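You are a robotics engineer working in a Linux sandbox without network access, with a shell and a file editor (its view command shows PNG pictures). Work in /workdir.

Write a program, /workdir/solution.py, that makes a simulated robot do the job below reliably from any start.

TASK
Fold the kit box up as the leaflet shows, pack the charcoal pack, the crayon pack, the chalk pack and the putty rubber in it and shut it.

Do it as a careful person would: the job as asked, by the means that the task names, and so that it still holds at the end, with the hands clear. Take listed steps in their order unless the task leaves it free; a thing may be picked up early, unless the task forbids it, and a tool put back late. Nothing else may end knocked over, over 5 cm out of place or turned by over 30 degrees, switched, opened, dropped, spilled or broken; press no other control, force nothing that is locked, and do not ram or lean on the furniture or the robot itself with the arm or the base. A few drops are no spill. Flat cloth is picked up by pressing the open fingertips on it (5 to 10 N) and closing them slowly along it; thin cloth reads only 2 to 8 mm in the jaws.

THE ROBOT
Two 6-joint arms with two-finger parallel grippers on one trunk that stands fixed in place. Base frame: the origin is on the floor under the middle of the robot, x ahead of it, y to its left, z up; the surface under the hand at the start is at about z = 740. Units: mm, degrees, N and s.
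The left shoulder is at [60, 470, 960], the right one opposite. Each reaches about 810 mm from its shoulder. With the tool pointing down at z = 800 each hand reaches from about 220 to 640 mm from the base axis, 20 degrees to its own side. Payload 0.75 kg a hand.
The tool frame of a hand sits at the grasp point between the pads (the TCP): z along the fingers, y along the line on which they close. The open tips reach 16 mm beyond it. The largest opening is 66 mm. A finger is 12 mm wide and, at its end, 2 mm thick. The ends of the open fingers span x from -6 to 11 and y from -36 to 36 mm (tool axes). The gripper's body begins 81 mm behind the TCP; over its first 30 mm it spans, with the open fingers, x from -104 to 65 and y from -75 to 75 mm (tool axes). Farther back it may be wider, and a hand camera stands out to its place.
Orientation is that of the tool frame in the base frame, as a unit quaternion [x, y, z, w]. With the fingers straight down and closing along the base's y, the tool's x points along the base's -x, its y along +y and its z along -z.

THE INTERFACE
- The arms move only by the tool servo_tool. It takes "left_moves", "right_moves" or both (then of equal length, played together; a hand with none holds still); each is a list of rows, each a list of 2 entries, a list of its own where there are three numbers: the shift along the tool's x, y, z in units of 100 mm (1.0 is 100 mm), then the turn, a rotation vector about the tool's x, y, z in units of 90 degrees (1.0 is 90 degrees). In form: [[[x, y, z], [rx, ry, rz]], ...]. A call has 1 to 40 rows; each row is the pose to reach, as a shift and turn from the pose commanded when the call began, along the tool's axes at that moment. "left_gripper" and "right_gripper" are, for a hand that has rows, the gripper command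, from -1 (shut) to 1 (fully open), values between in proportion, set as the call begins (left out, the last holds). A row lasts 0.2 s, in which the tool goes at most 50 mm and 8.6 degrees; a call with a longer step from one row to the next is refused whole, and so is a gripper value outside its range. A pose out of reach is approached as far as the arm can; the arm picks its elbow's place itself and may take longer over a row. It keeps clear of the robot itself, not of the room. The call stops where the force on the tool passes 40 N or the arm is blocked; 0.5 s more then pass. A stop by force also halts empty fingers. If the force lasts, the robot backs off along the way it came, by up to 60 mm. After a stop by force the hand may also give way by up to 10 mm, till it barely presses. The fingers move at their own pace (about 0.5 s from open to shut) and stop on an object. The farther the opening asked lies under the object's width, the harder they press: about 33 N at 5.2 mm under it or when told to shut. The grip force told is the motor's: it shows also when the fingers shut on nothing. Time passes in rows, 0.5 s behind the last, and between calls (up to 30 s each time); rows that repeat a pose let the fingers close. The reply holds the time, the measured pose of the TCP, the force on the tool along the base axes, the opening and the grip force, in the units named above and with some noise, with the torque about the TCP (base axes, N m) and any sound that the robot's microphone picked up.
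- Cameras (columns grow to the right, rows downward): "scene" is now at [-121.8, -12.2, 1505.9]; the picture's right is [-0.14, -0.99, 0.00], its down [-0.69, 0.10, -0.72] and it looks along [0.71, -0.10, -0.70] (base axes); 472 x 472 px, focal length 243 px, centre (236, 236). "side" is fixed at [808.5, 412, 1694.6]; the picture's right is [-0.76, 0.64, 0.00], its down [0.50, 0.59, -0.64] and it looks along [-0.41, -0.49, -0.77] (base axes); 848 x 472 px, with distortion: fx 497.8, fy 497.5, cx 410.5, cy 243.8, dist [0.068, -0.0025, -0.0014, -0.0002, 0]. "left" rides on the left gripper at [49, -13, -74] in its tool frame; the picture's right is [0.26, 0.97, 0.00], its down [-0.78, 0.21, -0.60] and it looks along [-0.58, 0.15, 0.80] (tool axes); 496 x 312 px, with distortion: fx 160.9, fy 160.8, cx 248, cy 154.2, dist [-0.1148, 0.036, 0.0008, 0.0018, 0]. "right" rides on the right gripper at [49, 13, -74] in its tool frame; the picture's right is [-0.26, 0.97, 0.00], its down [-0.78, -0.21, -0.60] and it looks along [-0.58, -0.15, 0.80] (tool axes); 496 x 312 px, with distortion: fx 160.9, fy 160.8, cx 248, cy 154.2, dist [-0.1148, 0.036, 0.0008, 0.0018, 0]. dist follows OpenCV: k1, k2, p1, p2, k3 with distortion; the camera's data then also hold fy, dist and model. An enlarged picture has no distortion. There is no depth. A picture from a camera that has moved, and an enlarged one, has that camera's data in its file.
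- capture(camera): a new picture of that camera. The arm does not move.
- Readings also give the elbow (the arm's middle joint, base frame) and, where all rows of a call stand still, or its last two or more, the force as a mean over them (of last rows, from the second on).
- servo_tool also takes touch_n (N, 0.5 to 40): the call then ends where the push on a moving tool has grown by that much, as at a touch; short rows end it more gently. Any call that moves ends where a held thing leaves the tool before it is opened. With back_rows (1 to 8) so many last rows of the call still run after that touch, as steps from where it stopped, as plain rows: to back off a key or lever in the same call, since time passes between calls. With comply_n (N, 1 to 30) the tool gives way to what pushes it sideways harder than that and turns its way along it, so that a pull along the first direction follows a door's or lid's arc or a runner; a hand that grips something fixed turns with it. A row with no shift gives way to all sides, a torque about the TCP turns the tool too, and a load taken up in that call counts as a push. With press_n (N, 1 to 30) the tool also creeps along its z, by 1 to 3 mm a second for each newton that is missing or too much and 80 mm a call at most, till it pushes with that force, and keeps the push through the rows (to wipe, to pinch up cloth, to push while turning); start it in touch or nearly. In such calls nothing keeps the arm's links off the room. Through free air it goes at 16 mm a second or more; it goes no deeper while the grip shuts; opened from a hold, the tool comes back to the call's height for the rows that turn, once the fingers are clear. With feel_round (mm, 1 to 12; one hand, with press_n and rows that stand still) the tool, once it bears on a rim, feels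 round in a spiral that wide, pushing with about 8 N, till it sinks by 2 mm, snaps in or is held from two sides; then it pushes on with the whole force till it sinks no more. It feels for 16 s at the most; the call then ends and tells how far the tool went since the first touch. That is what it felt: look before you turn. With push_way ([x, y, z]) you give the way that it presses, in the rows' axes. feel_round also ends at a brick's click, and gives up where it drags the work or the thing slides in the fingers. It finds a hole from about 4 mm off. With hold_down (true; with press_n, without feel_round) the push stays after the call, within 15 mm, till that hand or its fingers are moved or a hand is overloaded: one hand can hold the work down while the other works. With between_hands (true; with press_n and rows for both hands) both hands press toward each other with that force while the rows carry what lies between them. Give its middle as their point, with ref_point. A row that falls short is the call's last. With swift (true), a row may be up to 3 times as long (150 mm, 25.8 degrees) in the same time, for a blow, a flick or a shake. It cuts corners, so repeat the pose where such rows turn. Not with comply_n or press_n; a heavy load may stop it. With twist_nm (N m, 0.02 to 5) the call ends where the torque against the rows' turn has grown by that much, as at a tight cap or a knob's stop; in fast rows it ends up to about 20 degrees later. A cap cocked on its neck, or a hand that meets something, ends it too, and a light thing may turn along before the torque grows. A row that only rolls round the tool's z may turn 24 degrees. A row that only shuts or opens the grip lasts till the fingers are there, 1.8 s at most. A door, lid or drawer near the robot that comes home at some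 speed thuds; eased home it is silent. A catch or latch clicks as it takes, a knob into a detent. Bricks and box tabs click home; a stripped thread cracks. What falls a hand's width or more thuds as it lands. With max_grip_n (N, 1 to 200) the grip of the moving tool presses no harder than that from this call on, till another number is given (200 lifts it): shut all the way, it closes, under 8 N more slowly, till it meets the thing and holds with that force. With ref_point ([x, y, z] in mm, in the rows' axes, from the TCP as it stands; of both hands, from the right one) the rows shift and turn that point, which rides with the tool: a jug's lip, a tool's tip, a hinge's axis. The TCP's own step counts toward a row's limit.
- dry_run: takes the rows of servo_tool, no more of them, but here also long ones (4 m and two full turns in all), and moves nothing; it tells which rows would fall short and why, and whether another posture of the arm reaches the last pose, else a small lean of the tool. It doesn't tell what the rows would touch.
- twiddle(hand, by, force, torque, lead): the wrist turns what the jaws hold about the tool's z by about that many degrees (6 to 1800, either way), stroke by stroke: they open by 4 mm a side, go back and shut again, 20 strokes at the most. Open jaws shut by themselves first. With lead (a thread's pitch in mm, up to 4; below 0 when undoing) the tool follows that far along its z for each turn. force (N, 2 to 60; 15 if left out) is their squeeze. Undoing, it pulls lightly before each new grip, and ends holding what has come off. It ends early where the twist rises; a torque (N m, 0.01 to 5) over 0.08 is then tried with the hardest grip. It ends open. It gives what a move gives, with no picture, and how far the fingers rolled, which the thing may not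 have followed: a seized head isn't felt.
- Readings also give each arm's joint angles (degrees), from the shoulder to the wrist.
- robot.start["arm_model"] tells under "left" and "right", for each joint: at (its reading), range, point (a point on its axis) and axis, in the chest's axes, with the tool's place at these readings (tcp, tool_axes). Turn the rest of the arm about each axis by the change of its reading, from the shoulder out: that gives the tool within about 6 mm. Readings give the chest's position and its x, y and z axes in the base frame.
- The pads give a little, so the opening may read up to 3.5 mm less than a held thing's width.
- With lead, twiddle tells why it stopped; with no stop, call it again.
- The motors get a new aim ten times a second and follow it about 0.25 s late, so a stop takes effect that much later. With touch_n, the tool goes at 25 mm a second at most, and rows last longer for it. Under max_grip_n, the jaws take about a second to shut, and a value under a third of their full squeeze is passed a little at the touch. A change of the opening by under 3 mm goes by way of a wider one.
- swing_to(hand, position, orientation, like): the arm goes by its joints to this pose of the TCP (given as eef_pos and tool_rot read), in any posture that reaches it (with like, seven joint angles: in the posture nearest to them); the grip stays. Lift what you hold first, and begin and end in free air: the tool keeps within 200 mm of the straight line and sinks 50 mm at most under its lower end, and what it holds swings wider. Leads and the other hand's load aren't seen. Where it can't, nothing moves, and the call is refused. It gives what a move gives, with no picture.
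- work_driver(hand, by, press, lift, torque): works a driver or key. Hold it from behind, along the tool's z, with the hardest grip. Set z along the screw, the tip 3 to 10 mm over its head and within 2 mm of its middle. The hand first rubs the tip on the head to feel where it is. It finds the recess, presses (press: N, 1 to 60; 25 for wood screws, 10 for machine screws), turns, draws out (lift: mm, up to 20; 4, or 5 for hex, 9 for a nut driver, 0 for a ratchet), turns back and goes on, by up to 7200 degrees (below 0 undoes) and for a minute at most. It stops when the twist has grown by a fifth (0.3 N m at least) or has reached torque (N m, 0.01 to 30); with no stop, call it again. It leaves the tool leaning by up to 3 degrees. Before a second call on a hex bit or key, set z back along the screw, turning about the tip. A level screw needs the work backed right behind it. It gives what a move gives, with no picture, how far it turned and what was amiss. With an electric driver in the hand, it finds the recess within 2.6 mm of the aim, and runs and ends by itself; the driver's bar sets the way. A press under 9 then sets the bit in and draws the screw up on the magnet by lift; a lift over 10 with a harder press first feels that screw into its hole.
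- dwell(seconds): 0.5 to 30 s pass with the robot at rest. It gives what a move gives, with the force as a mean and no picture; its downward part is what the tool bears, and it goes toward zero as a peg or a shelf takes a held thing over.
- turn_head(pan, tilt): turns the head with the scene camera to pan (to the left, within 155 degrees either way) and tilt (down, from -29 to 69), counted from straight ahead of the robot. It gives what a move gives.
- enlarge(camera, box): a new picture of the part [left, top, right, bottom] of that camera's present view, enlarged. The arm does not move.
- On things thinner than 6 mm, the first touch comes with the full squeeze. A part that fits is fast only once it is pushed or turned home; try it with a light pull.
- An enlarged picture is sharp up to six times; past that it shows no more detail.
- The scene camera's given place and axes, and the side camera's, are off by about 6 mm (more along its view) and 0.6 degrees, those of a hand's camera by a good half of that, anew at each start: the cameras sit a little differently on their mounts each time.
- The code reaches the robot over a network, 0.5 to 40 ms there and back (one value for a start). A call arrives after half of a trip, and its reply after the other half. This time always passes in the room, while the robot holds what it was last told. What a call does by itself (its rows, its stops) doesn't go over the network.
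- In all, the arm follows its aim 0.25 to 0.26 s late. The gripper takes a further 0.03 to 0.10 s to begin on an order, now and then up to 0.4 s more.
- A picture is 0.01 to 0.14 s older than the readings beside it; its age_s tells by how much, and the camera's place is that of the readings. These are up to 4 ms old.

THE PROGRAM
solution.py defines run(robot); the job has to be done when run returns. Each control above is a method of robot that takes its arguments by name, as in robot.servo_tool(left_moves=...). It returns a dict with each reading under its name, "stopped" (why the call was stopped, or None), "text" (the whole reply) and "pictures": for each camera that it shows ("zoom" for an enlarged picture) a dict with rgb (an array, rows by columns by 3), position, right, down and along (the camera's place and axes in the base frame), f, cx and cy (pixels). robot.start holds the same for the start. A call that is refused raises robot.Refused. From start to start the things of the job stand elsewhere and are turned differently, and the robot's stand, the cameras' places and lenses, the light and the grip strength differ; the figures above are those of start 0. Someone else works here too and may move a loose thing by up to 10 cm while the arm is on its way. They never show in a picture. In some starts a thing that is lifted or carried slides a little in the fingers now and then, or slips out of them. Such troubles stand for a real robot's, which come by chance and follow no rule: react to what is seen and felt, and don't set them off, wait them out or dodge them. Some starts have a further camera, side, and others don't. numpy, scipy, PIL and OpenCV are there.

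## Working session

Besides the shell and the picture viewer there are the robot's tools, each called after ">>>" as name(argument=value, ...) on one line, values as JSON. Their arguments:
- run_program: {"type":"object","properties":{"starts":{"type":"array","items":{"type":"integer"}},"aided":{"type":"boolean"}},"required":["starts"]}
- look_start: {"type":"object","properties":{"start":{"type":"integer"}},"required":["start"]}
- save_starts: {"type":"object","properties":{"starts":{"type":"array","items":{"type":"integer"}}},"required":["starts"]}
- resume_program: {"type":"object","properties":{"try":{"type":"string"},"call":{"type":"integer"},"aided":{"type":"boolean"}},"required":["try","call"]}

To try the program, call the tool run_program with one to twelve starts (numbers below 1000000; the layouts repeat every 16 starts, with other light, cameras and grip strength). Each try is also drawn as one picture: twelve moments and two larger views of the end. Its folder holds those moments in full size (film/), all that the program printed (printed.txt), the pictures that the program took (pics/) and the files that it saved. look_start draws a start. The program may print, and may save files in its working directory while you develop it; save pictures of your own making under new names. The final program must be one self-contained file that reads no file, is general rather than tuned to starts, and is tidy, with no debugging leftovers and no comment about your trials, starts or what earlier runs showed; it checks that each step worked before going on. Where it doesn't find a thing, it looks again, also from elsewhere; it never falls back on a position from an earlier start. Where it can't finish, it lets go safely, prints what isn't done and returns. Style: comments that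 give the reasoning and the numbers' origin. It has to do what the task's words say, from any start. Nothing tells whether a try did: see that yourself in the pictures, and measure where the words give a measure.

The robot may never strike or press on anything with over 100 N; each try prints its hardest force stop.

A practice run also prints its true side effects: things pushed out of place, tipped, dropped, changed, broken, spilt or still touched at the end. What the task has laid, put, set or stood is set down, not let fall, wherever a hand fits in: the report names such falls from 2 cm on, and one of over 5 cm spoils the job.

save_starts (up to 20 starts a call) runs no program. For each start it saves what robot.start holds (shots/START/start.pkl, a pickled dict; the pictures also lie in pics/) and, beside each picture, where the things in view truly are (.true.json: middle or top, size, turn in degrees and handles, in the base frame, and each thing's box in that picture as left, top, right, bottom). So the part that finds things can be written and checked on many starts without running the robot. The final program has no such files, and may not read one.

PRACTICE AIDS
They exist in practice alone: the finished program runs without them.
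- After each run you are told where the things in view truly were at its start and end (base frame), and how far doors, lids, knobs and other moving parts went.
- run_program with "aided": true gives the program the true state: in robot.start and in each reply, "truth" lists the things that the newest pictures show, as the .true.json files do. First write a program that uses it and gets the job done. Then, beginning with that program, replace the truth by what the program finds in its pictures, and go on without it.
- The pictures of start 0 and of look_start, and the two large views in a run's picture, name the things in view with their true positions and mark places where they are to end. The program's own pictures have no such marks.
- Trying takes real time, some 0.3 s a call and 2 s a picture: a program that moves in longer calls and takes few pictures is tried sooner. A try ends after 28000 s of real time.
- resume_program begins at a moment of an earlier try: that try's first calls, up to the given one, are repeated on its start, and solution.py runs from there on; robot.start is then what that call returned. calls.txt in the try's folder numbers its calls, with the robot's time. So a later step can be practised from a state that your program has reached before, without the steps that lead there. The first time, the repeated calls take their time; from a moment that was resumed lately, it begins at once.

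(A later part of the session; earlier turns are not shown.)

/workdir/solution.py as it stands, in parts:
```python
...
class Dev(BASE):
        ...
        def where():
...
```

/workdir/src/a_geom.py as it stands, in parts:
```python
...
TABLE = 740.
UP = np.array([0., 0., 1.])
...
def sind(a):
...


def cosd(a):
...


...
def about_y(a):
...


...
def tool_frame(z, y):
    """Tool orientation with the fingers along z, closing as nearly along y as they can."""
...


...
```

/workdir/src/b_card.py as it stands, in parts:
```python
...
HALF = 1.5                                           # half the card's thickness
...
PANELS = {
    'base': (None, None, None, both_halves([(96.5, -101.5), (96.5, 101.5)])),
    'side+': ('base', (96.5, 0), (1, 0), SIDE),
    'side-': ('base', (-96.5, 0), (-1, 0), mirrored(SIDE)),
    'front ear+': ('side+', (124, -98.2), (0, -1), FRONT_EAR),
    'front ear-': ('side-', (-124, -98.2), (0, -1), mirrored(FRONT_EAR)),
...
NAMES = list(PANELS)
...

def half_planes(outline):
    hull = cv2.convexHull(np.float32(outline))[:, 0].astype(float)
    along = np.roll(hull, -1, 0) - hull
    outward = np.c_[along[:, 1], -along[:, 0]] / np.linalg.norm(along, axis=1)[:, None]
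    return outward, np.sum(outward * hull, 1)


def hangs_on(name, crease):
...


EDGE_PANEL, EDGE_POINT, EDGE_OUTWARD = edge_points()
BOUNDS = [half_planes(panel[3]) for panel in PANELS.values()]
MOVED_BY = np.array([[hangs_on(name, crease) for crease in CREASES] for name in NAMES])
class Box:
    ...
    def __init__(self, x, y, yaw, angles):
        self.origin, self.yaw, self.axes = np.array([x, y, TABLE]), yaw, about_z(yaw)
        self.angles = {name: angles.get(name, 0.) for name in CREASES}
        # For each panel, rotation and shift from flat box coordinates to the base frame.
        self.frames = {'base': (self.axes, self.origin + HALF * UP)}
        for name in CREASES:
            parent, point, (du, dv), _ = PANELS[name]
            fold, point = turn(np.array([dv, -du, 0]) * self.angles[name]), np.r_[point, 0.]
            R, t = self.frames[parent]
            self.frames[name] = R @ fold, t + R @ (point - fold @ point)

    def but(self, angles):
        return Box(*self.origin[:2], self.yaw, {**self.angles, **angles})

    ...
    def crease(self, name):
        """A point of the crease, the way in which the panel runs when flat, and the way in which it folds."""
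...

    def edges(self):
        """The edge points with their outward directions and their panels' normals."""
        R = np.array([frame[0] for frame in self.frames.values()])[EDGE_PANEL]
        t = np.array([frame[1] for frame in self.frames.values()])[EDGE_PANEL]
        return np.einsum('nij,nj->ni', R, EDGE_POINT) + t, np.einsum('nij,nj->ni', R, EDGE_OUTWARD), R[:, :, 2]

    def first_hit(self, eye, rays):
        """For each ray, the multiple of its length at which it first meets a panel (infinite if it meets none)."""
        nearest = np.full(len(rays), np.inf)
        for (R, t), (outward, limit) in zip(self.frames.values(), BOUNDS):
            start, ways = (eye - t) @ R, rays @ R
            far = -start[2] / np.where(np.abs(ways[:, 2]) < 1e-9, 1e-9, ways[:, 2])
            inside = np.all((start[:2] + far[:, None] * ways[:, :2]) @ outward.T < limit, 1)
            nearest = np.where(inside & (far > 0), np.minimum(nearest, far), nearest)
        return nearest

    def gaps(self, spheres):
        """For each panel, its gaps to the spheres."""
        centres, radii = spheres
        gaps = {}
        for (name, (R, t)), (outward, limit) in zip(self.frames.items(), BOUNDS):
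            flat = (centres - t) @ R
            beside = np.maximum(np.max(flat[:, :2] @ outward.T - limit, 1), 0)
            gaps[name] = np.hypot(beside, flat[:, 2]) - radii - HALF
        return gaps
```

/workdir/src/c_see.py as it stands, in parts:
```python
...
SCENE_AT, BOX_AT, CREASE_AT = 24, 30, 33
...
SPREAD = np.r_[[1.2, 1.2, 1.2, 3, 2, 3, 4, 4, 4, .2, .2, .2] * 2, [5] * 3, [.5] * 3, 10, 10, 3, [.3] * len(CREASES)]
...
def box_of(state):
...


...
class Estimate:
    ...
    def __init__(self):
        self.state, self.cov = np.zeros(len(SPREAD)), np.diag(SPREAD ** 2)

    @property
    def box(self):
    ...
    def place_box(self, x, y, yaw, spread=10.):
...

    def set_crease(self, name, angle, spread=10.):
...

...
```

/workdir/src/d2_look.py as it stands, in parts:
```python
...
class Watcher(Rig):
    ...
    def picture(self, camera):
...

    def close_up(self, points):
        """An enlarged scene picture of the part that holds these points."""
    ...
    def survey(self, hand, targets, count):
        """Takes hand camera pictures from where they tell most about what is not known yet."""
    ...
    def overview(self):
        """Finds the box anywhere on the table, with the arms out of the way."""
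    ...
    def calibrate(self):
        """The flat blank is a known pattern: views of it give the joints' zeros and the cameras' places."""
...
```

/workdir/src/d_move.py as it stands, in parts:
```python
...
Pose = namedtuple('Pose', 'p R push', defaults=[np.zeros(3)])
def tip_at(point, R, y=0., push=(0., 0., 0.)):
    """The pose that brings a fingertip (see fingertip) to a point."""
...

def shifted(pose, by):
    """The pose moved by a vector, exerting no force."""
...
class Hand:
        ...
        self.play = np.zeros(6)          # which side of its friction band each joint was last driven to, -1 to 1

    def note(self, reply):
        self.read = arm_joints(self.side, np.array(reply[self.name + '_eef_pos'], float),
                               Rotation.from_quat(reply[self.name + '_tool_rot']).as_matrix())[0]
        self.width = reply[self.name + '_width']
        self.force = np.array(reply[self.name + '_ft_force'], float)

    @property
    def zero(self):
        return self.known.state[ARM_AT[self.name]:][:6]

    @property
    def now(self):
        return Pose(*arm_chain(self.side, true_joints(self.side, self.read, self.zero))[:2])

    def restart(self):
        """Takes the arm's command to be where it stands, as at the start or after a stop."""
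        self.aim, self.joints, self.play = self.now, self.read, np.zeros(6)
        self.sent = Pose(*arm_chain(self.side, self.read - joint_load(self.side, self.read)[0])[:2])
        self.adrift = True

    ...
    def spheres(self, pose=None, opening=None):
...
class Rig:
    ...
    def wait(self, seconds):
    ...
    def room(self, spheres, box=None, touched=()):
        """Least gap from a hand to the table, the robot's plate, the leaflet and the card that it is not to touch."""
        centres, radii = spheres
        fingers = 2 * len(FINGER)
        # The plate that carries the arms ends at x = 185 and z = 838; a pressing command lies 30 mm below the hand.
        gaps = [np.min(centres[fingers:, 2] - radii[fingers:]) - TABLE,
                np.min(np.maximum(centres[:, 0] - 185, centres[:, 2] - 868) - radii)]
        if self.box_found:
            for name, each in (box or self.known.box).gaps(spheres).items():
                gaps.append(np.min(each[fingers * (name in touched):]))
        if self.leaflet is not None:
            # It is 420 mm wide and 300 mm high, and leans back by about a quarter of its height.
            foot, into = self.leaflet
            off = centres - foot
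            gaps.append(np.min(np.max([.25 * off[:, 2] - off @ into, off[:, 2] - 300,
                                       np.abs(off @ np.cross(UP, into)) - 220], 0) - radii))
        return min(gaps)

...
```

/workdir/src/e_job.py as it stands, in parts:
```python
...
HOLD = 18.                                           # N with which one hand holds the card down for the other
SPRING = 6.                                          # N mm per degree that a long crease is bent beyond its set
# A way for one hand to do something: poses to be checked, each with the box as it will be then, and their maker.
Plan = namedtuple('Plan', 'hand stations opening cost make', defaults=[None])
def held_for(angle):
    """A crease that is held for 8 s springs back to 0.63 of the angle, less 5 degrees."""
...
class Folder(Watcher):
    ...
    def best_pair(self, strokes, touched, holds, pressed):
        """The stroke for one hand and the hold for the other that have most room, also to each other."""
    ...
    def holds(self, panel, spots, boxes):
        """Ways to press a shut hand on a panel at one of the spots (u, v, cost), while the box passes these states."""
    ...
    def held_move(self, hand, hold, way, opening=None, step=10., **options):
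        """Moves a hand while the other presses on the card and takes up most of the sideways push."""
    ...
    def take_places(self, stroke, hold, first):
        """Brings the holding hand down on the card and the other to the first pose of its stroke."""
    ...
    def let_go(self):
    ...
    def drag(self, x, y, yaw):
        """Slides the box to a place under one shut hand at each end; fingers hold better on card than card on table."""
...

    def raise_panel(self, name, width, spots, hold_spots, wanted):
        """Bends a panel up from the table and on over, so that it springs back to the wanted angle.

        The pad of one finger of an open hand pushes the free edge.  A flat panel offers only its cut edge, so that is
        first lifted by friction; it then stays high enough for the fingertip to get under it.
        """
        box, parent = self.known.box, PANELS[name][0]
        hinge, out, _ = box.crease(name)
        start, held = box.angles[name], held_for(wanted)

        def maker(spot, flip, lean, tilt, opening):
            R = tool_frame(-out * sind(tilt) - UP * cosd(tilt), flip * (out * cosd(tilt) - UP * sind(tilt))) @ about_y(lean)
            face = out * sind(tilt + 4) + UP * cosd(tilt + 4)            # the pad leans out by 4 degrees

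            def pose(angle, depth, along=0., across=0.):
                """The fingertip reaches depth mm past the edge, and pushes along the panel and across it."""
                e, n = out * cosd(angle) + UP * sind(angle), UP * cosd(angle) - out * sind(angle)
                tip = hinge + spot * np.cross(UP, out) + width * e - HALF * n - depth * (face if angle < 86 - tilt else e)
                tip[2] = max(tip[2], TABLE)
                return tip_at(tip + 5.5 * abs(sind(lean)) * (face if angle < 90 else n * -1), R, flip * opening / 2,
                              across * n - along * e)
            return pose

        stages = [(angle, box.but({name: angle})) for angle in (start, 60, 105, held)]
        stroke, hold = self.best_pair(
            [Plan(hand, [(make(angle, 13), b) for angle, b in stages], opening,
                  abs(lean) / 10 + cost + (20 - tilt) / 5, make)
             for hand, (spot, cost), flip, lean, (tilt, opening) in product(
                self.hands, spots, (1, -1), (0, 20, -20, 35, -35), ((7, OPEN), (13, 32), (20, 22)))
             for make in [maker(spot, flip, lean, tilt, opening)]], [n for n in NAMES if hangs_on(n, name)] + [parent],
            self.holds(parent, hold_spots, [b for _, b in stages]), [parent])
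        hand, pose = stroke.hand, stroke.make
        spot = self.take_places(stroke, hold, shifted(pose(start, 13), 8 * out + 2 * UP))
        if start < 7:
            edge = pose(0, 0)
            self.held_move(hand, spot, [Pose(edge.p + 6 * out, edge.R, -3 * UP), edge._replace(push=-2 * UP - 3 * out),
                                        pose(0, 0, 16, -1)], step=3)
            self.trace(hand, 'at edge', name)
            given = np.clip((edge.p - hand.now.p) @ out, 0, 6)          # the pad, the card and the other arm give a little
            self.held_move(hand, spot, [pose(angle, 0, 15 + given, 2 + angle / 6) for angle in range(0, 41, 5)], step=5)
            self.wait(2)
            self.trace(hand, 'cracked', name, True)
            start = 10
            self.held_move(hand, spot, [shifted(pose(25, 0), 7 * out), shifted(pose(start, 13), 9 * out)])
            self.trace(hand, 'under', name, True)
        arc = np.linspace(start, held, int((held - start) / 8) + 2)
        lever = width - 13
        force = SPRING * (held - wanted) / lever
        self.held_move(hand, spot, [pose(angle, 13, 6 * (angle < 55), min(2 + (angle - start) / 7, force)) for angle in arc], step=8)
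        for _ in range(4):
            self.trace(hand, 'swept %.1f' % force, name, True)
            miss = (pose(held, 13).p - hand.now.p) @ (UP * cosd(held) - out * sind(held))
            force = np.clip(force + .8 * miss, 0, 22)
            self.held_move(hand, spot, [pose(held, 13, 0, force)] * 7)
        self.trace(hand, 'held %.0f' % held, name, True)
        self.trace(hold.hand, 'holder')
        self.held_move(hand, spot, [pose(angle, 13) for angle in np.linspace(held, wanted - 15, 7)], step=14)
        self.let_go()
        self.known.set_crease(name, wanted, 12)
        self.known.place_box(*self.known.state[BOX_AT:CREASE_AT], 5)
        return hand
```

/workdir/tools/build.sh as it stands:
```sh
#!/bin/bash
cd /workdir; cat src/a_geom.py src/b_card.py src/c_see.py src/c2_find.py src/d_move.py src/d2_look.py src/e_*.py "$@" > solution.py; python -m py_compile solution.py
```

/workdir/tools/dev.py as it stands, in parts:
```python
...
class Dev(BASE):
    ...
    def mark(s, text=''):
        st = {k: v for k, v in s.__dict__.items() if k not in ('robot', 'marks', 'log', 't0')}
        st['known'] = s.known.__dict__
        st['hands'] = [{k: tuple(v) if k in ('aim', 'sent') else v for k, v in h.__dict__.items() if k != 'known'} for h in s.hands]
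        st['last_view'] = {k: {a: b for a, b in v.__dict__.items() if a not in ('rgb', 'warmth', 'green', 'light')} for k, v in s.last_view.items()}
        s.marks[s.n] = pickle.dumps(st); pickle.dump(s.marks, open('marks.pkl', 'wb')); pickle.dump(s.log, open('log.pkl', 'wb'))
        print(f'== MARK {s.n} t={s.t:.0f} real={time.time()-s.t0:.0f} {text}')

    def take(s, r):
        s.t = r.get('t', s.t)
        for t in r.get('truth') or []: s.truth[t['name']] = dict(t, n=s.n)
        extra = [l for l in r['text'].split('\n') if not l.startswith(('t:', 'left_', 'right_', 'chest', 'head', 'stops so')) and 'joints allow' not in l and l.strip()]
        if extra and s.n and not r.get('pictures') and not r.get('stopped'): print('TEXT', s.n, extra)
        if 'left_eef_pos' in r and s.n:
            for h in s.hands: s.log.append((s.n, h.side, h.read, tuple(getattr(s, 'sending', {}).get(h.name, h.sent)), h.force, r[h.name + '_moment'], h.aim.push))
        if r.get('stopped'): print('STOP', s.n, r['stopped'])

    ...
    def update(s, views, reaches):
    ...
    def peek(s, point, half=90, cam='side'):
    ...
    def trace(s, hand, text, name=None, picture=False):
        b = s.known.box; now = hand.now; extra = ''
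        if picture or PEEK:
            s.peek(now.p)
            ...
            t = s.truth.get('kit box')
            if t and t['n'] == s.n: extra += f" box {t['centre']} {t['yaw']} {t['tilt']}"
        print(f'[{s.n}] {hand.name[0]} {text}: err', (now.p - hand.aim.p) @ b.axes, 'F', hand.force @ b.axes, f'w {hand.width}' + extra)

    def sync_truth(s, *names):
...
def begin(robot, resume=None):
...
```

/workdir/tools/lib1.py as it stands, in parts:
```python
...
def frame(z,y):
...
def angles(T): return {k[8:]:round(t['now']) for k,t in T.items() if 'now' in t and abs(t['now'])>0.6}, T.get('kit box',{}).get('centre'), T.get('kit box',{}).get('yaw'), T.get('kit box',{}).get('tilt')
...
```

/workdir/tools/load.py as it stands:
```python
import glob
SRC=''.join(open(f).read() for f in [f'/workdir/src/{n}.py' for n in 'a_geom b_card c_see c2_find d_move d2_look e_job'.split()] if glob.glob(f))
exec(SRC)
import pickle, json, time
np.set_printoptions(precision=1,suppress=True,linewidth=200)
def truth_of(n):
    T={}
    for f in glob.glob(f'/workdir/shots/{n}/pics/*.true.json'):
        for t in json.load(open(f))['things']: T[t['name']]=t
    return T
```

```bash
cd /workdir; ls runs | tail -2; cat runs/031_start4/trace.txt
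```

```text
030_start4
031_start4
76 lean 0 tilt 7 P 6 V -3: table z -0.5 | (-0.9 0.4) (-0.9 0.7) (-0.7 1.3) (-0.7 2.6) (-0.8 3.8) (-3.1 6.4) angle (1.4, 76) [405.0, 141.0] w 66.2
90 lean 0 tilt 7 P 12 V -3: table z -0.2 | (-0.9 -0.0) (-0.9 0.1) (-0.8 0.3) (-0.8 1.4) (-1.0 2.3) (-1.0 3.2) (-0.9 3.6) (-1.0 3.8) (-1.0 3.9) (-1.2 4.4) (-1.2 5.1) angle (7.7, 90) [405.0, 141.0] w 66.2
104 lean 0 tilt 7 P 12 V -8: table z -0.2 | (4.8 0.1) (-1.0 0.4) (-1.0 0.6) (-1.0 0.9) (-1.0 2.2) (-1.1 3.2) (-1.0 3.5) (-1.1 3.7) (-1.2 3.6) (-1.3 3.8) (-1.2 4.2) angle (5.6, 104) [404.0, 141.0] w 66.2
113 lean 0 tilt 20 P 6 V -3: table z 0.3 | (4.3 -0.2) (-1.1 0.2) (-1.1 0.6) (-0.9 2.6) (-2.9 4.2) (-3.6 4.7) angle (1.2, 113) [404.0, 141.0] w 66.2
127 lean 0 tilt 20 P 12 V -6: table z 0.3 | (3.5 -0.1) (-1.0 0.3) (-1.1 0.5) (-1.1 1.3) (-1.3 2.5) (-1.3 2.9) (-1.3 3.2) (-1.3 3.5) (-1.3 3.7) (-1.3 4.3) (-1.6 4.9) angle (7.1, 127) [404.0, 141.0] w 66.2
137 lean 0 tilt 35 P 6 V -3: table z 1.1 | (4.2 0.0) (-1.3 0.1) (-1.1 0.0) (-1.5 1.6) (-3.0 3.3) (-3.1 4.0) (-3.1 4.7) angle (0.4, 137) [404.0, 141.0] w 66.0
149 lean 0 tilt 35 P 12 V -6: table z 0.8 | (4.6 0.0) (-1.2 0.8) (-1.4 1.1) (-1.8 2.4) (-1.8 2.8) (-1.9 2.9) (-1.8 3.5) (-1.8 3.7) (-2.0 4.7) angle (3.6, 149) [404.0, 141.0] w 66.1
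163 lean 25 tilt 7 P 6 V -3: table z -0.3 | (-0.8 0.1) (-1.0 0.1) (-1.0 0.3) (-0.9 1.3) (-0.8 2.3) (-0.8 2.8) (-1.0 3.1) (-1.0 3.3) (-1.0 3.5) (-1.0 3.9) (-1.1 4.7) angle (6.7, 163) [404.0, 141.0] w 66.1
177 lean 25 tilt 7 P 12 V -6: table z -0.2 | (1.2 -0.3) (-0.9 -0.1) (-1.1 -0.0) (-1.3 1.0) (-0.9 1.7) (-1.3 2.1) (-1.2 2.4) (-1.3 3.4) (-1.3 3.8) (-1.2 4.3) (-1.2 4.5) angle (6.4, 177) [403.0, 142.0] w 66.1
190 lean -25 tilt 7 P 6 V -3: table z 0.5 | (1.0 0.2) (0.7 -0.0) (-1.2 0.1) (-1.2 0.5) (-1.1 1.7) (-1.1 2.5) (-1.3 3.3) (-1.3 3.7) (-1.4 3.8) (-1.6 4.7) angle (6.4, 190) [403.0, 142.0] w 66.1
201 lean -25 tilt 7 P 12 V -6: table z 0.4 | (5.1 -0.0) (-1.9 0.7) (-2.1 1.9) (-2.1 3.2) (-2.1 3.3) (-2.0 4.0) (-2.1 4.4) (-2.3 4.9) angle (6.4, 201) [402.0, 142.0] w 66.1
215 lean 0 tilt 4 P 12 V -6: table z -0.2 | (4.3 0.1) (-1.9 0.2) (-1.9 0.5) (-2.1 0.9) (-2.2 1.2) (-1.9 2.1) (-2.0 2.9) (-2.1 3.3) (-2.1 3.3) (-2.3 4.0) (-2.3 4.3) angle (6.0, 215) [402.0, 142.0] w 66.1
229 lean 0 tilt 7 P 18 V -8: table z -0.2 | (0.1 0.3) (-2.3 0.3) (-2.3 0.4) (-2.1 2.0) (-2.2 2.5) (-2.3 2.7) (-2.4 3.2) (-2.3 3.3) (-2.3 3.6) (-2.3 3.8) (-2.5 4.8) angle (6.8, 229) [402.0, 142.0] w 66.1
```

```bash
cd /workdir; python - <<'E'
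s=open('src/e_job.py').read()
a=s.index("    def raise_panel(")
s=s[:a]+'''    def raise_panel(self, name, width, spots, hold_spots, wanted):
        """Bends a panel up from the table and on over, so that it springs back to the wanted angle.

        The pad of one finger of an open hand pushes the free edge.  A flat panel offers only its cut edge, so that is
        first lifted by friction; it then stays high enough for the fingertip to get under it.
        """
        box, parent = self.known.box, PANELS[name][0]
        hinge, out, _ = box.crease(name)
        start, held = box.angles[name], held_for(wanted)

        def maker(spot, flip, lean, tilt):
            R = tool_frame(-out * sind(tilt) - UP * cosd(tilt), flip * (out * cosd(tilt) - UP * sind(tilt))) @ about_y(lean)
            face = out * sind(tilt + 4) + UP * cosd(tilt + 4)            # the pad leans out by 4 degrees

            def pose(angle, depth, along=0., across=0., opening=SLACK):
                """The fingertip reaches depth mm past the edge, and pushes along the panel and across it."""
                e, n = out * cosd(angle) + UP * sind(angle), UP * cosd(angle) - out * sind(angle)
                tip = hinge + spot * np.cross(UP, out) + width * e - HALF * n - depth * (face if angle < 86 - tilt else e)
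                tip[2] = max(tip[2], TABLE)
                return tip_at(tip + 5.5 * abs(sind(lean)) * (face if angle < 90 else -n), R, flip * opening / 2,
                              across * n - along * e)
            return pose

        stages = [(angle, box.but({name: angle})) for angle in (start, 60, 105, held)]
        stroke, hold = self.best_pair(
            [Plan(hand, [(make(angle, 13), b) for angle, b in stages], SLACK, abs(lean) / 10 + cost + (16 - tilt) / 5, make)
             for hand, (spot, cost), flip, lean, tilt in product(self.hands, spots, (1, -1), (0, 20, -20, 35, -35), (10, 16))
             for make in [maker(spot, flip, lean, tilt)]], [n for n in NAMES if hangs_on(n, name)] + [parent],
            self.holds(parent, hold_spots, [b for _, b in stages]), [parent])
        hand, pose = stroke.hand, stroke.make
        spot = self.take_places(stroke, hold, shifted(pose(start, 13), 8 * out + 2 * UP))
        print(name, hand.name, hand.aim.R[:, 2] @ box.axes)
        if start < 3:
            self.lift_edge(hand, spot, pose, out, width, name)
            start = 10
            self.held_move(hand, spot, [shifted(pose(25, 0), 7 * out), shifted(pose(start, 13), 9 * out)], SLACK, max_grip_n=200)
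            self.trace(hand, 'under', name, True)
        arc = np.linspace(start, held, int((held - start) / 8) + 2)
        force = 14.
        self.held_move(hand, spot, [pose(angle, 13, 6 * (angle < 55), min(2 + (angle - start) / 7, force)) for angle in arc], step=8)
        for _ in range(4):
            self.trace(hand, 'swept %.1f' % force, name, True)
            miss = (pose(held, 13).p - hand.now.p) @ (UP * cosd(held) - out * sind(held))
            force = np.clip(force + miss, 0, 22)
            self.held_move(hand, spot, [pose(held, 13, 0, force)] * 7)
        self.trace(hand, 'held %.0f' % held, name, True)
        self.held_move(hand, spot, [pose(angle, 13) for angle in np.linspace(held, wanted - 15, 7)], step=14)
        self.let_go()
        self.known.set_crease(name, wanted, 12)
        self.known.place_box(*self.known.state[BOX_AT:CREASE_AT], 5)
        return hand

    def lift_edge(self, hand, spot, pose, out, width, name):
        """Lifts a flat panel's cut edge by the friction of a pad that is pushed against it.

        The friction in the arm's joints is as large as that push, so the gripper makes it: the finger is driven open
        against a force limit, which a single finger feels twice over, and the opening tells that it still bears.
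        """
        edge, working = pose(0, 0), SLACK + 18
        self.held_move(hand, spot, [Pose(edge.p + 4 * out, edge.R, -3 * UP)], SLACK, step=4, max_grip_n=7)
        push, angle, lift = 14., 0, -2.
        for _ in range(14):
            self.held_move(hand, spot, [pose(angle, 0, push, lift, working)], step=2)
            tip = hand.now.p + hand.now.R @ (edge.R.T @ (pose(0, 0, opening=0).p - pose(0, 0, opening=hand.width).p))
            height = tip[2] - pose(0, 0, opening=0).p[2]
            self.trace(hand, 'lift %d push %.1f up %.1f height %.1f' % (angle, push, lift, height), name, True)
            push = np.clip(push + .3 * (working - hand.width), 6, 24)
            if angle and hand.width < SLACK + 2:
                break
            if height > width * sind(28):
                break
            if hand.width > SLACK + 6:
                lift = np.clip(max(lift, 2) + .6 * (width * sind(angle) - height), 0, 14)
                angle += 6
        self.wait(1.5)
'''
s=s.replace("SPRING = 6. ","SLACK = 28.                                          # opening of a hand that folds with one finger\nSPRING = 6. ")
open('src/e_job.py','w').write(s)
E
cat > tools/x1.py <<'E'
def check(d, name):
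    at = d.known.box.crease(name)[0] + 20 * UP
    d.peek(at); d.sync_truth(name)
    views = [d.picture(k.name) for k in d.hands]
    assert d.update(views, (12, 8, 5, 3)); d.mark(name)

@quiet
def run(robot):
    d = begin(robot, ('030', 64)) if robot.start['t'] else begin(robot)
    if not d.n: d.calibrate(); d.drag(400, 150, 180)
    S = [(s, abs(s) / 15) for s in (0, -30, 30, -60, 60)]
    for name, k in (('side+', 1), ('side-', -1)):
        d.raise_panel(name, 53, S, [(k * u, v, abs(v) / 15 + abs(u) / 30) for u in (10, -30) for v in (0, 30, -30, 60, -60)], 90); check(d, name)
    d.raise_panel('flap', 45, S[:3], [(u, v, abs(u) / 15 + (290 - v) / 30) for u in (0, 30, -30) for v in (280, 240, 200)], 98); check(d, 'flap')
    for name, k in (('wing+', 1), ('wing-', -1)):
        d.raise_panel(name, 45, S[:3], [(k * u, v, abs(v - 266) / 15 + abs(u) / 30) for u in (10, -30) for v in (266, 230, 200, 290)], 94); check(d, name)
E
sed -i "s/f'w {hand.width}' + extra/f'w {hand.width} g {s.grasp.get(hand.name)}' + extra/; s/        s.t = r.get('t', s.t)/        s.t = r.get('t', s.t); s.grasp = {k: r.get(k + '_grasp_force') for k in ('left', 'right')}/" tools/dev.py
tools/build.sh tools/dev.py tools/x1.py && time python tools/mock2.py 4; grep -E -A3 "Trace|Error|Trouble|MARK" /tmp/mock/trace.txt | grep -v err
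```

```text
Traceback (most recent call last):
  File "<string>", line 1204, in run
  File "<string>", line 1221, in run
  File "<string>", line 1039, in raise_panel
  File "<string>", line 943, in best_pair
Trouble: the two hands cannot get there together

mock ok, t= 66.5 calls 38
Traceback (most recent call last):
  File "<string>", line 1204, in run
  File "<string>", line 1221, in run
  File "<string>", line 1039, in raise_panel
--
Trouble: the two hands cannot get there together

real	0m10.449s
user	0m13.447s
sys	0m0.469s
```

```bash
cd /workdir; python - <<'E'
exec(open('tools/load.py').read())
for n in list(range(16))+[100,117,134,151,168,185,202,219]:
    T=truth_of(n); l=T.get('box leaflet'); b=T['kit box']
    s=pickle.load(open(f'shots/{n}/start.pkl','rb'))
    print(n, n%16, 'box',b['centre'][:2],b['yaw'],'leaflet',l and (l['centre'],l['yaw'],l.get('size')), [(k[:4],T[k]['centre'][:2]) for k in T if 'pack' in k or 'putty' in k and 'goal' not in k] if n<16 else '')
E
```

```text
0 0 box [452.0, -152.0] -159.0 leaflet None [('char', [364.0, 344.0]), ('cray', [479.0, 149.0]), ('chal', [350.0, -507.0]), ('putt', [405.0, -616.0])]
1 1 box [429.0, 60.0] 165.0 leaflet None [('char', [541.0, 477.0]), ('cray', [349.0, 317.0]), ('chal', [408.0, -410.0]), ('putt', [597.0, -128.0])]
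2 2 box [378.0, 162.0] 173.0 leaflet None [('char', [260.0, 472.0]), ('cray', [495.0, 480.0]), ('chal', [435.0, -280.0]), ('putt', [557.0, -20.0])]
3 3 box [463.0, 29.0] 12.0 leaflet None [('char', [487.0, 541.0]), ('cray', [621.0, 513.0]), ('chal', [477.0, -360.0]), ('putt', [284.0, -278.0])]
4 4 box [412.0, 35.0] -165.0 leaflet None [('char', [512.0, 430.0]), ('cray', [650.0, 365.0]), ('chal', [631.0, -557.0]), ('putt', [500.0, -499.0])]
5 5 box [416.0, 188.0] 151.0 leaflet None [('char', [418.0, 579.0]), ('cray', [333.0, 430.0]), ('chal', [442.0, -405.0]), ('putt', [395.0, -217.0])]
6 6 box [377.0, 61.0] 176.0 leaflet None [('char', [265.0, 505.0]), ('cray', [601.0, 361.0]), ('chal', [523.0, -375.0]), ('putt', [437.0, -392.0])]
7 7 box [398.0, 74.0] 174.0 leaflet None [('char', [249.0, 456.0]), ('cray', [678.0, 278.0]), ('chal', [302.0, -467.0]), ('putt', [252.0, -346.0])]
8 8 box [393.0, 0.0] -160.0 leaflet None [('char', [400.0, 347.0]), ('cray', [542.0, 307.0]), ('chal', [425.0, -513.0]), ('putt', [280.0, -447.0])]
9 9 box [380.0, -148.0] 170.0 leaflet None [('char', [292.0, 291.0]), ('cray', [406.0, 206.0]), ('chal', [541.0, -398.0]), ('putt', [538.0, -517.0])]
10 10 box [420.0, 89.0] 162.0 leaflet None [('char', [320.0, 415.0]), ('cray', [467.0, 417.0]), ('chal', [437.0, -372.0]), ('putt', [661.0, -302.0])]
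11 11 box [368.0, 75.0] 173.0 leaflet None [('char', [419.0, 408.0]), ('cray', [590.0, 366.0]), ('chal', [543.0, -333.0]), ('putt', [280.0, -411.0])]
12 12 box [316.0, 138.0] -172.0 leaflet None [('char', [310.0, 456.0]), ('cray', [545.0, 149.0]), ('chal', [290.0, -330.0]), ('putt', [321.0, -476.0])]
13 13 box [373.0, -8.0] -167.0 leaflet None [('char', [252.0, 289.0]), ('cray', [540.0, 289.0]), ('chal', [427.0, -540.0]), ('putt', [222.0, -330.0])]
14 14 box [289.0, 89.0] -172.0 leaflet None [('char', [420.0, 333.0]), ('cray', [588.0, 266.0]), ('chal', [471.0, -418.0]), ('putt', [308.0, -384.0])]
15 15 box [326.0, 1.0] -157.0 leaflet None [('char', [565.0, 436.0]), ('cray', [408.0, 352.0]), ('chal', [343.0, -496.0]), ('putt', [572.0, -407.0])]
100 4 box [412.0, 35.0] -165.0 leaflet None 
117 5 box [416.0, 188.0] 151.0 leaflet None 
134 6 box [377.0, 61.0] 176.0 leaflet ([653.0, -47.0, 873.0], -96.0, [420.0, 193.0, 265.0]) 
151 7 box [398.0, 74.0] 174.0 leaflet None 
168 8 box [393.0, 0.0] -160.0 leaflet None 
185 9 box [380.0, -148.0] 170.0 leaflet None 
202 10 box [420.0, 89.0] 162.0 leaflet None 
219 11 box [368.0, 75.0] 173.0 leaflet None 
```

View /workdir/pics/all_scene.png

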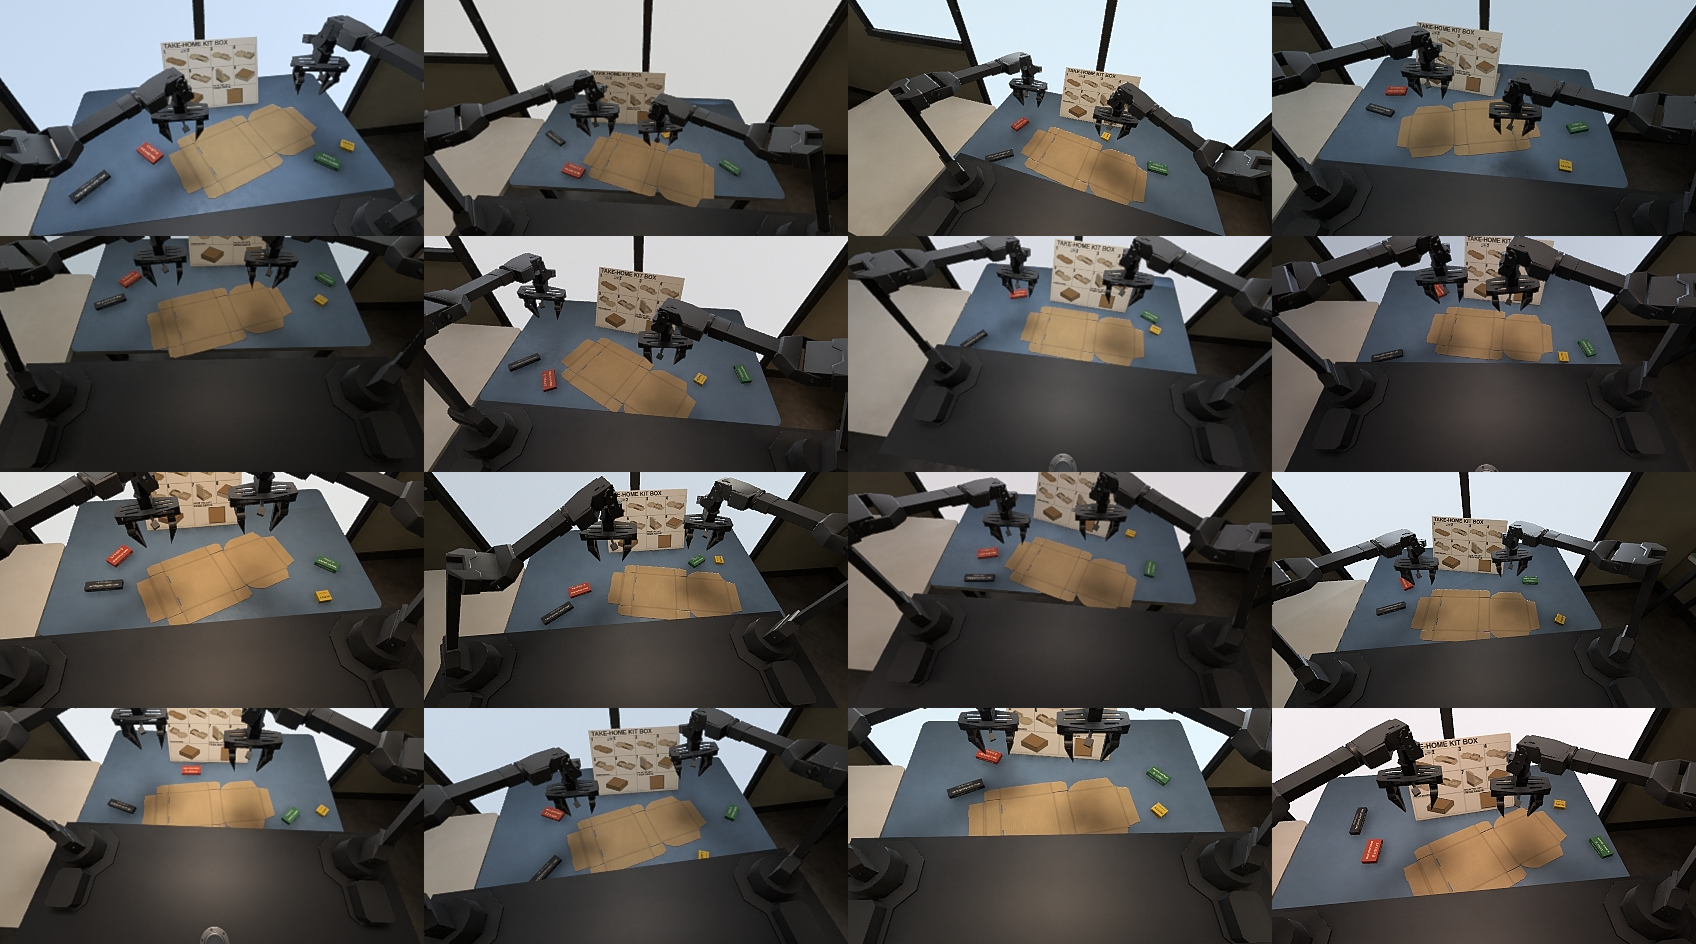

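```bash
cd /workdir; python - <<'E'
s=open('src/e_job.py').read()
s=s.replace("SLACK = 28. ","SLACK = 54. ").replace("(0, 20, -20, 35, -35), (10, 16))","(0, 20, -20, 35, -35), (7, 14))").replace("(16 - tilt) / 5","(14 - tilt) / 5")
s=s.replace("""        edge, working = pose(0, 0), SLACK + 18
        self.held_move(hand, spot, [Pose(edge.p + 4 * out, edge.R, -3 * UP)], SLACK, step=4, max_grip_n=7)""",
"""        edge, working, loose = pose(0, 0, opening=SLACK - 14), SLACK, SLACK - 14
        self.held_move(hand, spot, [shifted(edge, 5 * out + 3 * UP)] * 3, loose, max_grip_n=7)
        self.held_move(hand, spot, [Pose(edge.p + 3 * out, edge.R, -2 * UP)], step=4)""")
s=s.replace("hand.width < SLACK + 2","hand.width < loose + 2").replace("hand.width > SLACK + 6","hand.width > loose + 4")
open('src/e_job.py','w').write(s)
E
tools/build.sh tools/dev.py tools/x1.py && time python tools/mock2.py 4; grep -E -A3 "Trace|Error|Trouble|MARK" /tmp/mock/trace.txt | grep -v err
```

```text
mock ok, t= 274.5999999999995 calls 298
== MARK 90 t=109 real=21 side+
side- left [ 0.2  0.3 -0.9]
--
== MARK 142 t=147 real=35 side-
flap right [-0.  -0.2 -1. ]
--
== MARK 194 t=187 real=48 flap
wing+ right [-0.1  0.  -1. ]
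--
== MARK 246 t=228 real=62 wing+
wing- right [ 0.1 -0.3 -0.9]
--
== MARK 298 t=275 real=76 wing-
real	1m16.602s
user	2m14.582s
sys	0m2.886s
```

>>> resume_program(try="030_start4", call=64, aided=true)

```text
start 4: the program ran to its end; ended at 174 s after 5 calls; force stops 0; side effects: kit box is still touched; picture: runs/032_start4/film.png
truly, at the start (base frame, mm): kit box middle [412.0, 35.0, 741.0], turned -165.0 degrees; charcoal pack middle [512.0, 430.0, 749.0], turned -65.0 degrees; kit box inside top [413.0, 33.0, 743.0], turned -165.0 degrees; crayon pack middle [650.0, 365.0, 748.0], turned 138.0 degrees; chalk pack middle [631.0, -557.0, 750.0], turned 45.0 degrees; putty rubber middle [500.0, -499.0, 749.0], turned 42.0 degrees; kit box front wall middle [378.0, 158.0, 741.0], turned to -0.0 degrees (shut 90.0, open 0.0); kit box wall top middle [370.0, 187.0, 741.0], turned to -0.0 degrees (shut 90.0, open 0.0); kit box right lid wing middle [371.0, -241.0, 741.0], turned to 0.0 degrees (shut 90.0, open 0.0); kit box right back ear middle [328.0, -121.0, 741.0], turned to 0.0 degrees (shut 90.0, open 0.0); kit box inner wall middle [362.0, 215.0, 741.0], turned to 0.0 degrees (shut 90.0, open 0.0); kit box lid middle [479.0, -207.0, 741.0], turned to 0.0 degrees (shut 90.0, open 0.0); kit box left front ear middle [497.0, 190.0, 741.0], turned to -0.0 degrees (shut 90.0, open 0.0); kit box back wall middle [447.0, -89.0, 741.0], turned to -0.0 degrees (shut 90.0, open 0.0); kit box right front ear middle [260.0, 125.0, 741.0], turned to -0.0 degrees (shut 90.0, open 0.0); kit box left side middle [531.0, 68.0, 741.0], turned to 0.0 degrees (shut 90.0, open 0.0)
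truly, at the end (base frame, mm): kit box middle [405.0, 141.0, 741.0], turned -180.0 degrees; charcoal pack middle [512.0, 430.0, 749.0], turned -65.0 degrees; kit box inside top [405.0, 139.0, 743.0], turned -180.0 degrees; crayon pack middle [650.0, 365.0, 748.0], turned 138.0 degrees; chalk pack middle [631.0, -557.0, 750.0], turned 45.0 degrees; putty rubber middle [500.0, -499.0, 749.0], turned 42.0 degrees; kit box right side middle [282.0, 140.0, 742.0], turned to 0.1 degrees (shut 90.0, open 0.0); kit box left side middle [528.0, 141.0, 742.0], turned to 0.1 degrees (shut 90.0, open 0.0); kit box right back ear middle [283.0, 12.0, 742.0], turned to 0.1 degrees (shut 90.0, open 0.0); kit box front wall middle [405.0, 269.0, 742.0], turned to 0.0 degrees (shut 90.0, open 0.0); kit box right front ear middle [282.0, 268.0, 742.0], turned to 0.1 degrees (shut 90.0, open 0.0); kit box back wall middle [406.0, 12.0, 741.0], turned to 0.0 degrees (shut 90.0, open 0.0); kit box left front ear middle [528.0, 269.0, 742.0], turned to 0.1 degrees (shut 90.0, open 0.0); kit box wall top middle [405.0, 299.0, 742.0], turned to 0.6 degrees (shut 90.0, open 0.0); kit box left back ear middle [529.0, 14.0, 742.0], turned to 0.0 degrees (shut 90.0, open 0.0); kit box inner wall middle [404.0, 328.0, 742.0], turned to -0.0 degrees (shut 90.0, open 0.0)
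truly, parts that move: kit box front wall turns from 90 (shut) to 0 (open) degrees: -0 at the start, -0 to -0 on the way, 0 at the end; kit box wall top turns from 90 (shut) to 0 (open) degrees: -0 at the start, -0 to 0.7 on the way, 0.6 at the end; kit box right lid wing turns from 90 (shut) to 0 (open) degrees: 0 at the start, 0 to 0.2 on the way, 0.2 at the end; kit box right back ear turns from 90 (shut) to 0 (open) degrees: 0 at the start, 0 to 0.1 on the way, 0.1 at the end; kit box inner wall turns from 90 (shut) to 0 (open) degrees: 0 at the start, 0 to 0 on the way, -0 at the end; kit box lid turns from 90 (shut) to 0 (open) degrees: 0 at the start, 0 to 0 on the way, 0 at the end; kit box left front ear turns from 90 (shut) to 0 (open) degrees: -0 at the start, -0 to 0.1 on the way, 0.1 at the end; kit box back wall turns from 90 (shut) to 0 (open) degrees: -0 at the start, -0.1 to -0 on the way, 0 at the end
_move
    return self.move_together([hand, self.other(hand)], [
           ~~~~~~~~~~~~~~~~~~^^^^^^^^^^^^^^^^^^^^^^^^^^^^
        [pose, hold._replace(push=-HOLD * UP - .6 * pose.push * [1, 1, 0])] for pose in way], step, **options)
        ^^^^^^^^^^^^^^^^^^^^^^^^^^^^^^^^^^^^^^^^^^^^^^^^^^^^^^^^^^^^^^^^^^^^^^^^^^^^^^^^^^^^^^^^^^^^^^^^^^^^^^
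  File "solution.py", line 703, in move_together
    raise Trouble(reply['stopped'] or 'a pose was not reached')
<run_path>.Trouble: a pose was not reached
```

```bash
cd /workdir; cat runs/032_start4/trace.txt | sed 's/, 74[0-9].0\]/]/; s/ F \[[^]]*\]//' | cut -c1-150
```

```text
side+ right [-0.1 -0.6 -0.8]
TEXT 69 ["right hand out of reach, approached as far as the arm can: row 1 (row 1: the arm would meet the robot's body; short by 9.0 mm and 1.0 degree
Traceback (most recent call last):
  File "solution.py", line 1205, in run
    try: f(robot)
         ~^^^^^^^
  File "solution.py", line 1222, in run
    d.raise_panel(name, 53, S, [(k * u, v, abs(v) / 15 + abs(u) / 30) for u in (10, -30) for v in (0, 30, -30, 60, -60)], 90); check(d, name)
    ~~~~~~~~~~~~~^^^^^^^^^^^^^^^^^^^^^^^^^^^^^^^^^^^^^^^^^^^^^^^^^^^^^^^^^^^^^^^^^^^^^^^^^^^^^^^^^^^^^^^^^^^^^^^^^^^^^^^^^^^^
  File "solution.py", line 1048, in raise_panel
    self.lift_edge(hand, spot, pose, out, width, name)
    ~~~~~~~~~~~~~~^^^^^^^^^^^^^^^^^^^^^^^^^^^^^^^^^^^^
  File "solution.py", line 1074, in lift_edge
    self.held_move(hand, spot, [shifted(edge, 5 * out + 3 * UP)] * 3, loose, max_grip_n=7)
    ~~~~~~~~~~~~~~^^^^^^^^^^^^^^^^^^^^^^^^^^^^^^^^^^^^^^^^^^^^^^^^^^^^^^^^^^^^^^^^^^^^^^^^
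  File "solution.py", line 977, in held_move
    return self.move_together([hand, self.other(hand)], [
           ~~~~~~~~~~~~~~~~~~^^^^^^^^^^^^^^^^^^^^^^^^^^^^
  File "solution.py", line 703, in move_together
    raise Trouble(reply['stopped'] or 'a pose was not reached')
<run_path>.Trouble: a pose was not reached
```

```bash
cd /workdir; python - <<'E'
s=open('src/b_card.py').read()
a=s.index("    def gaps(self, spheres")
s=s[:a]+'''    def gaps(self, spheres):
        """Gaps between the panels (rows) and spheres (columns)."""
        flat = (spheres[0] - self.shifts[:, None]) @ self.turns
        beside = np.maximum(np.max(flat[..., :2] @ OUTWARD - LIMIT, 2), 0)
        return np.hypot(beside, flat[..., 2]) - spheres[1] - HALF

'''
s=s.replace('''            self.frames[name] = R @ fold, t + R @ (point - fold @ point)
''','''            self.frames[name] = R @ fold, t + R @ (point - fold @ point)
        self.turns, self.shifts = (np.array(part) for part in zip(*self.frames.values()))
''')
s=s.replace('''        R = np.array([frame[0] for frame in self.frames.values()])[EDGE_PANEL]
        t = np.array([frame[1] for frame in self.frames.values()])[EDGE_PANEL]
''','''        R, t = self.turns[EDGE_PANEL], self.shifts[EDGE_PANEL]
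''')
a=s.index("        nearest = np.full(len(rays)"); b=s.index("    def gaps(")
s=s[:a]+'''        start, ways = (eye - self.shifts[:, None]) @ self.turns, rays @ self.turns
        far = -start[..., 2] / np.where(np.abs(ways[..., 2]) < 1e-9, 1e-9, ways[..., 2])
        inside = np.all((start[..., :2] + far[..., None] * ways[..., :2]) @ OUTWARD < LIMIT, 2)
        return np.min(np.where(inside & (far > 0), far, np.inf), 0)

'''+s[b:]
s=s.replace('''def half_planes(outline):
    hull =''','''def half_planes(outline):
    """Outward directions and distances of the sides of an outline's hull, repeated to make eight of them."""
    hull =''').replace("    return outward, np.sum(outward * hull, 1)","    return np.resize(outward, (8, 2)).T, np.resize(np.sum(outward * hull, 1), (1, 8))")
s=s.replace("BOUNDS = [half_planes(panel[3]) for panel in PANELS.values()]","OUTWARD, LIMIT = (np.array(part) for part in zip(*(half_planes(panel[3]) for panel in PANELS.values())))")
open('src/b_card.py','w').write(s)
s=open('src/d_move.py').read()
s=s.replace('''            for name, each in (box or self.known.box).gaps(spheres).items():
                gaps.append(np.min(each[fingers * (name in touched):]))
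''','''            card = (box or self.known.box).gaps(spheres)
            card[[NAMES.index(name) for name in touched], :fingers] = np.inf
            gaps.append(np.min(card))
''').replace("np.maximum(centres[:, 0] - 185,","np.maximum(centres[:, 0] - 195,").replace("ends at x = 185 and z = 838; a pressing command lies 30 mm below the hand.","ends at x = 185 and z = 838; a command lies up to 10 mm beside the hand, 30 below it.")
open('src/d_move.py','w').write(s)
s=open('src/c_see.py').read()
s=s.replace('''    @property
    def box(self):
        return box_of(self.state)
''','''    @property
    def box(self):
        if not np.array_equal(self.built[0], self.state):
            self.built = self.state.copy(), box_of(self.state)
        return self.built[1]
''').replace("        self.state, self.cov = np.zeros(len(SPREAD)), np.diag(SPREAD ** 2)\n","        self.state, self.cov = np.zeros(len(SPREAD)), np.diag(SPREAD ** 2)\n        self.built = None, None\n")
open('src/c_see.py','w').write(s)
s=open('tools/dev.py').read()
s=s.replace("st['known'] = s.known.__dict__","st['known'] = dict(s.known.__dict__, built=(None, None))")
open('tools/dev.py','w').write(s)
s=open('src/e_job.py').read()
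s=s.replace("[(make(angle, 13), b) for angle, b in stages]","[(shifted(make(start, 13), 12 * out), box)] + [(make(angle, 13), b) for angle, b in stages[1:]]")
open('src/e_job.py','w').write(s)
E
python - <<'E'
exec(open('/workdir/tools/load.py').read())
print([len(cv2.convexHull(np.float32(p[3]))) for p in PANELS.values()])
E
cat > tools/x1.py <<'E'
def check(d, name):
    at = d.known.box.crease(name)[0] + 20 * UP
    d.peek(at); d.sync_truth(name)
    views = [d.picture(k.name) for k in d.hands]
    assert d.update(views, (12, 8, 5, 3)); d.mark(name)

def shift(d, *place):
    d.drag(*place); d.overview(); d.update([d.close_up(d.known.box.edges()[0])] + d.survey(d.hands[1], [d.known.box.at(0, 100)], 2), (20, 12, 8, 5, 3)); d.mark('moved')

@quiet
def run(robot):
    d = begin(robot, ('030', 64)) if robot.start['t'] else begin(robot)
    if not d.n: d.calibrate(); d.drag(400, 150, 180)
    S = [(s, abs(s) / 15) for s in (0, -30, 30, -60, 60)]
    def side(name, k): d.raise_panel(name, 53, S, [(k * u, v, abs(v) / 15 + abs(u) / 30) for u in (10, -30) for v in (0, 30, -30, 60, -60)], 90); check(d, name)
    def wing(name, k): d.raise_panel(name, 45, S[:3], [(k * u, v, abs(v - 266) / 15 + abs(u) / 30) for u in (10, -30) for v in (266, 230, 200, 290)], 94); check(d, name)
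    side('side-', -1); wing('wing-', -1); shift(d, 440, 140, 180); side('side+', 1)
    d.raise_panel('flap', 45, S[:3], [(u, v, abs(u) / 15 + (290 - v) / 30) for u in (0, 30, -30) for v in (280, 240, 200)], 98); check(d, 'flap')
    wing('wing+', 1)
E
tools/build.sh tools/dev.py tools/x1.py && time python tools/mock2.py 4; grep -E -A3 "Trace|Error|Trouble|MARK" /tmp/mock/trace.txt | grep -v err
```

```text
[4, 4, 4, 5, 5, 5, 5, 4, 4, 6, 4, 4, 8, 8, 4]
mock ok, t= 305.69999999999936 calls 312
== MARK 90 t=111 real=38 side-
wing- right [ 0.1 -0.3 -0.9]
--
== MARK 142 t=154 real=51 wing-
[156] update True box [439.7 140.7] -179.9
== MARK 156 t=183 real=53 moved
side+ right [-0.1 -0.6 -0.8]
--
== MARK 208 t=224 real=70 side+
flap right [ 0.  -0.2 -1. ]
--
== MARK 260 t=264 real=86 flap
wing+ left [-0.2  0.3 -0.9]
--
== MARK 312 t=306 real=101 wing+
real	1m42.221s
user	1m52.353s
sys	0m30.948s
```

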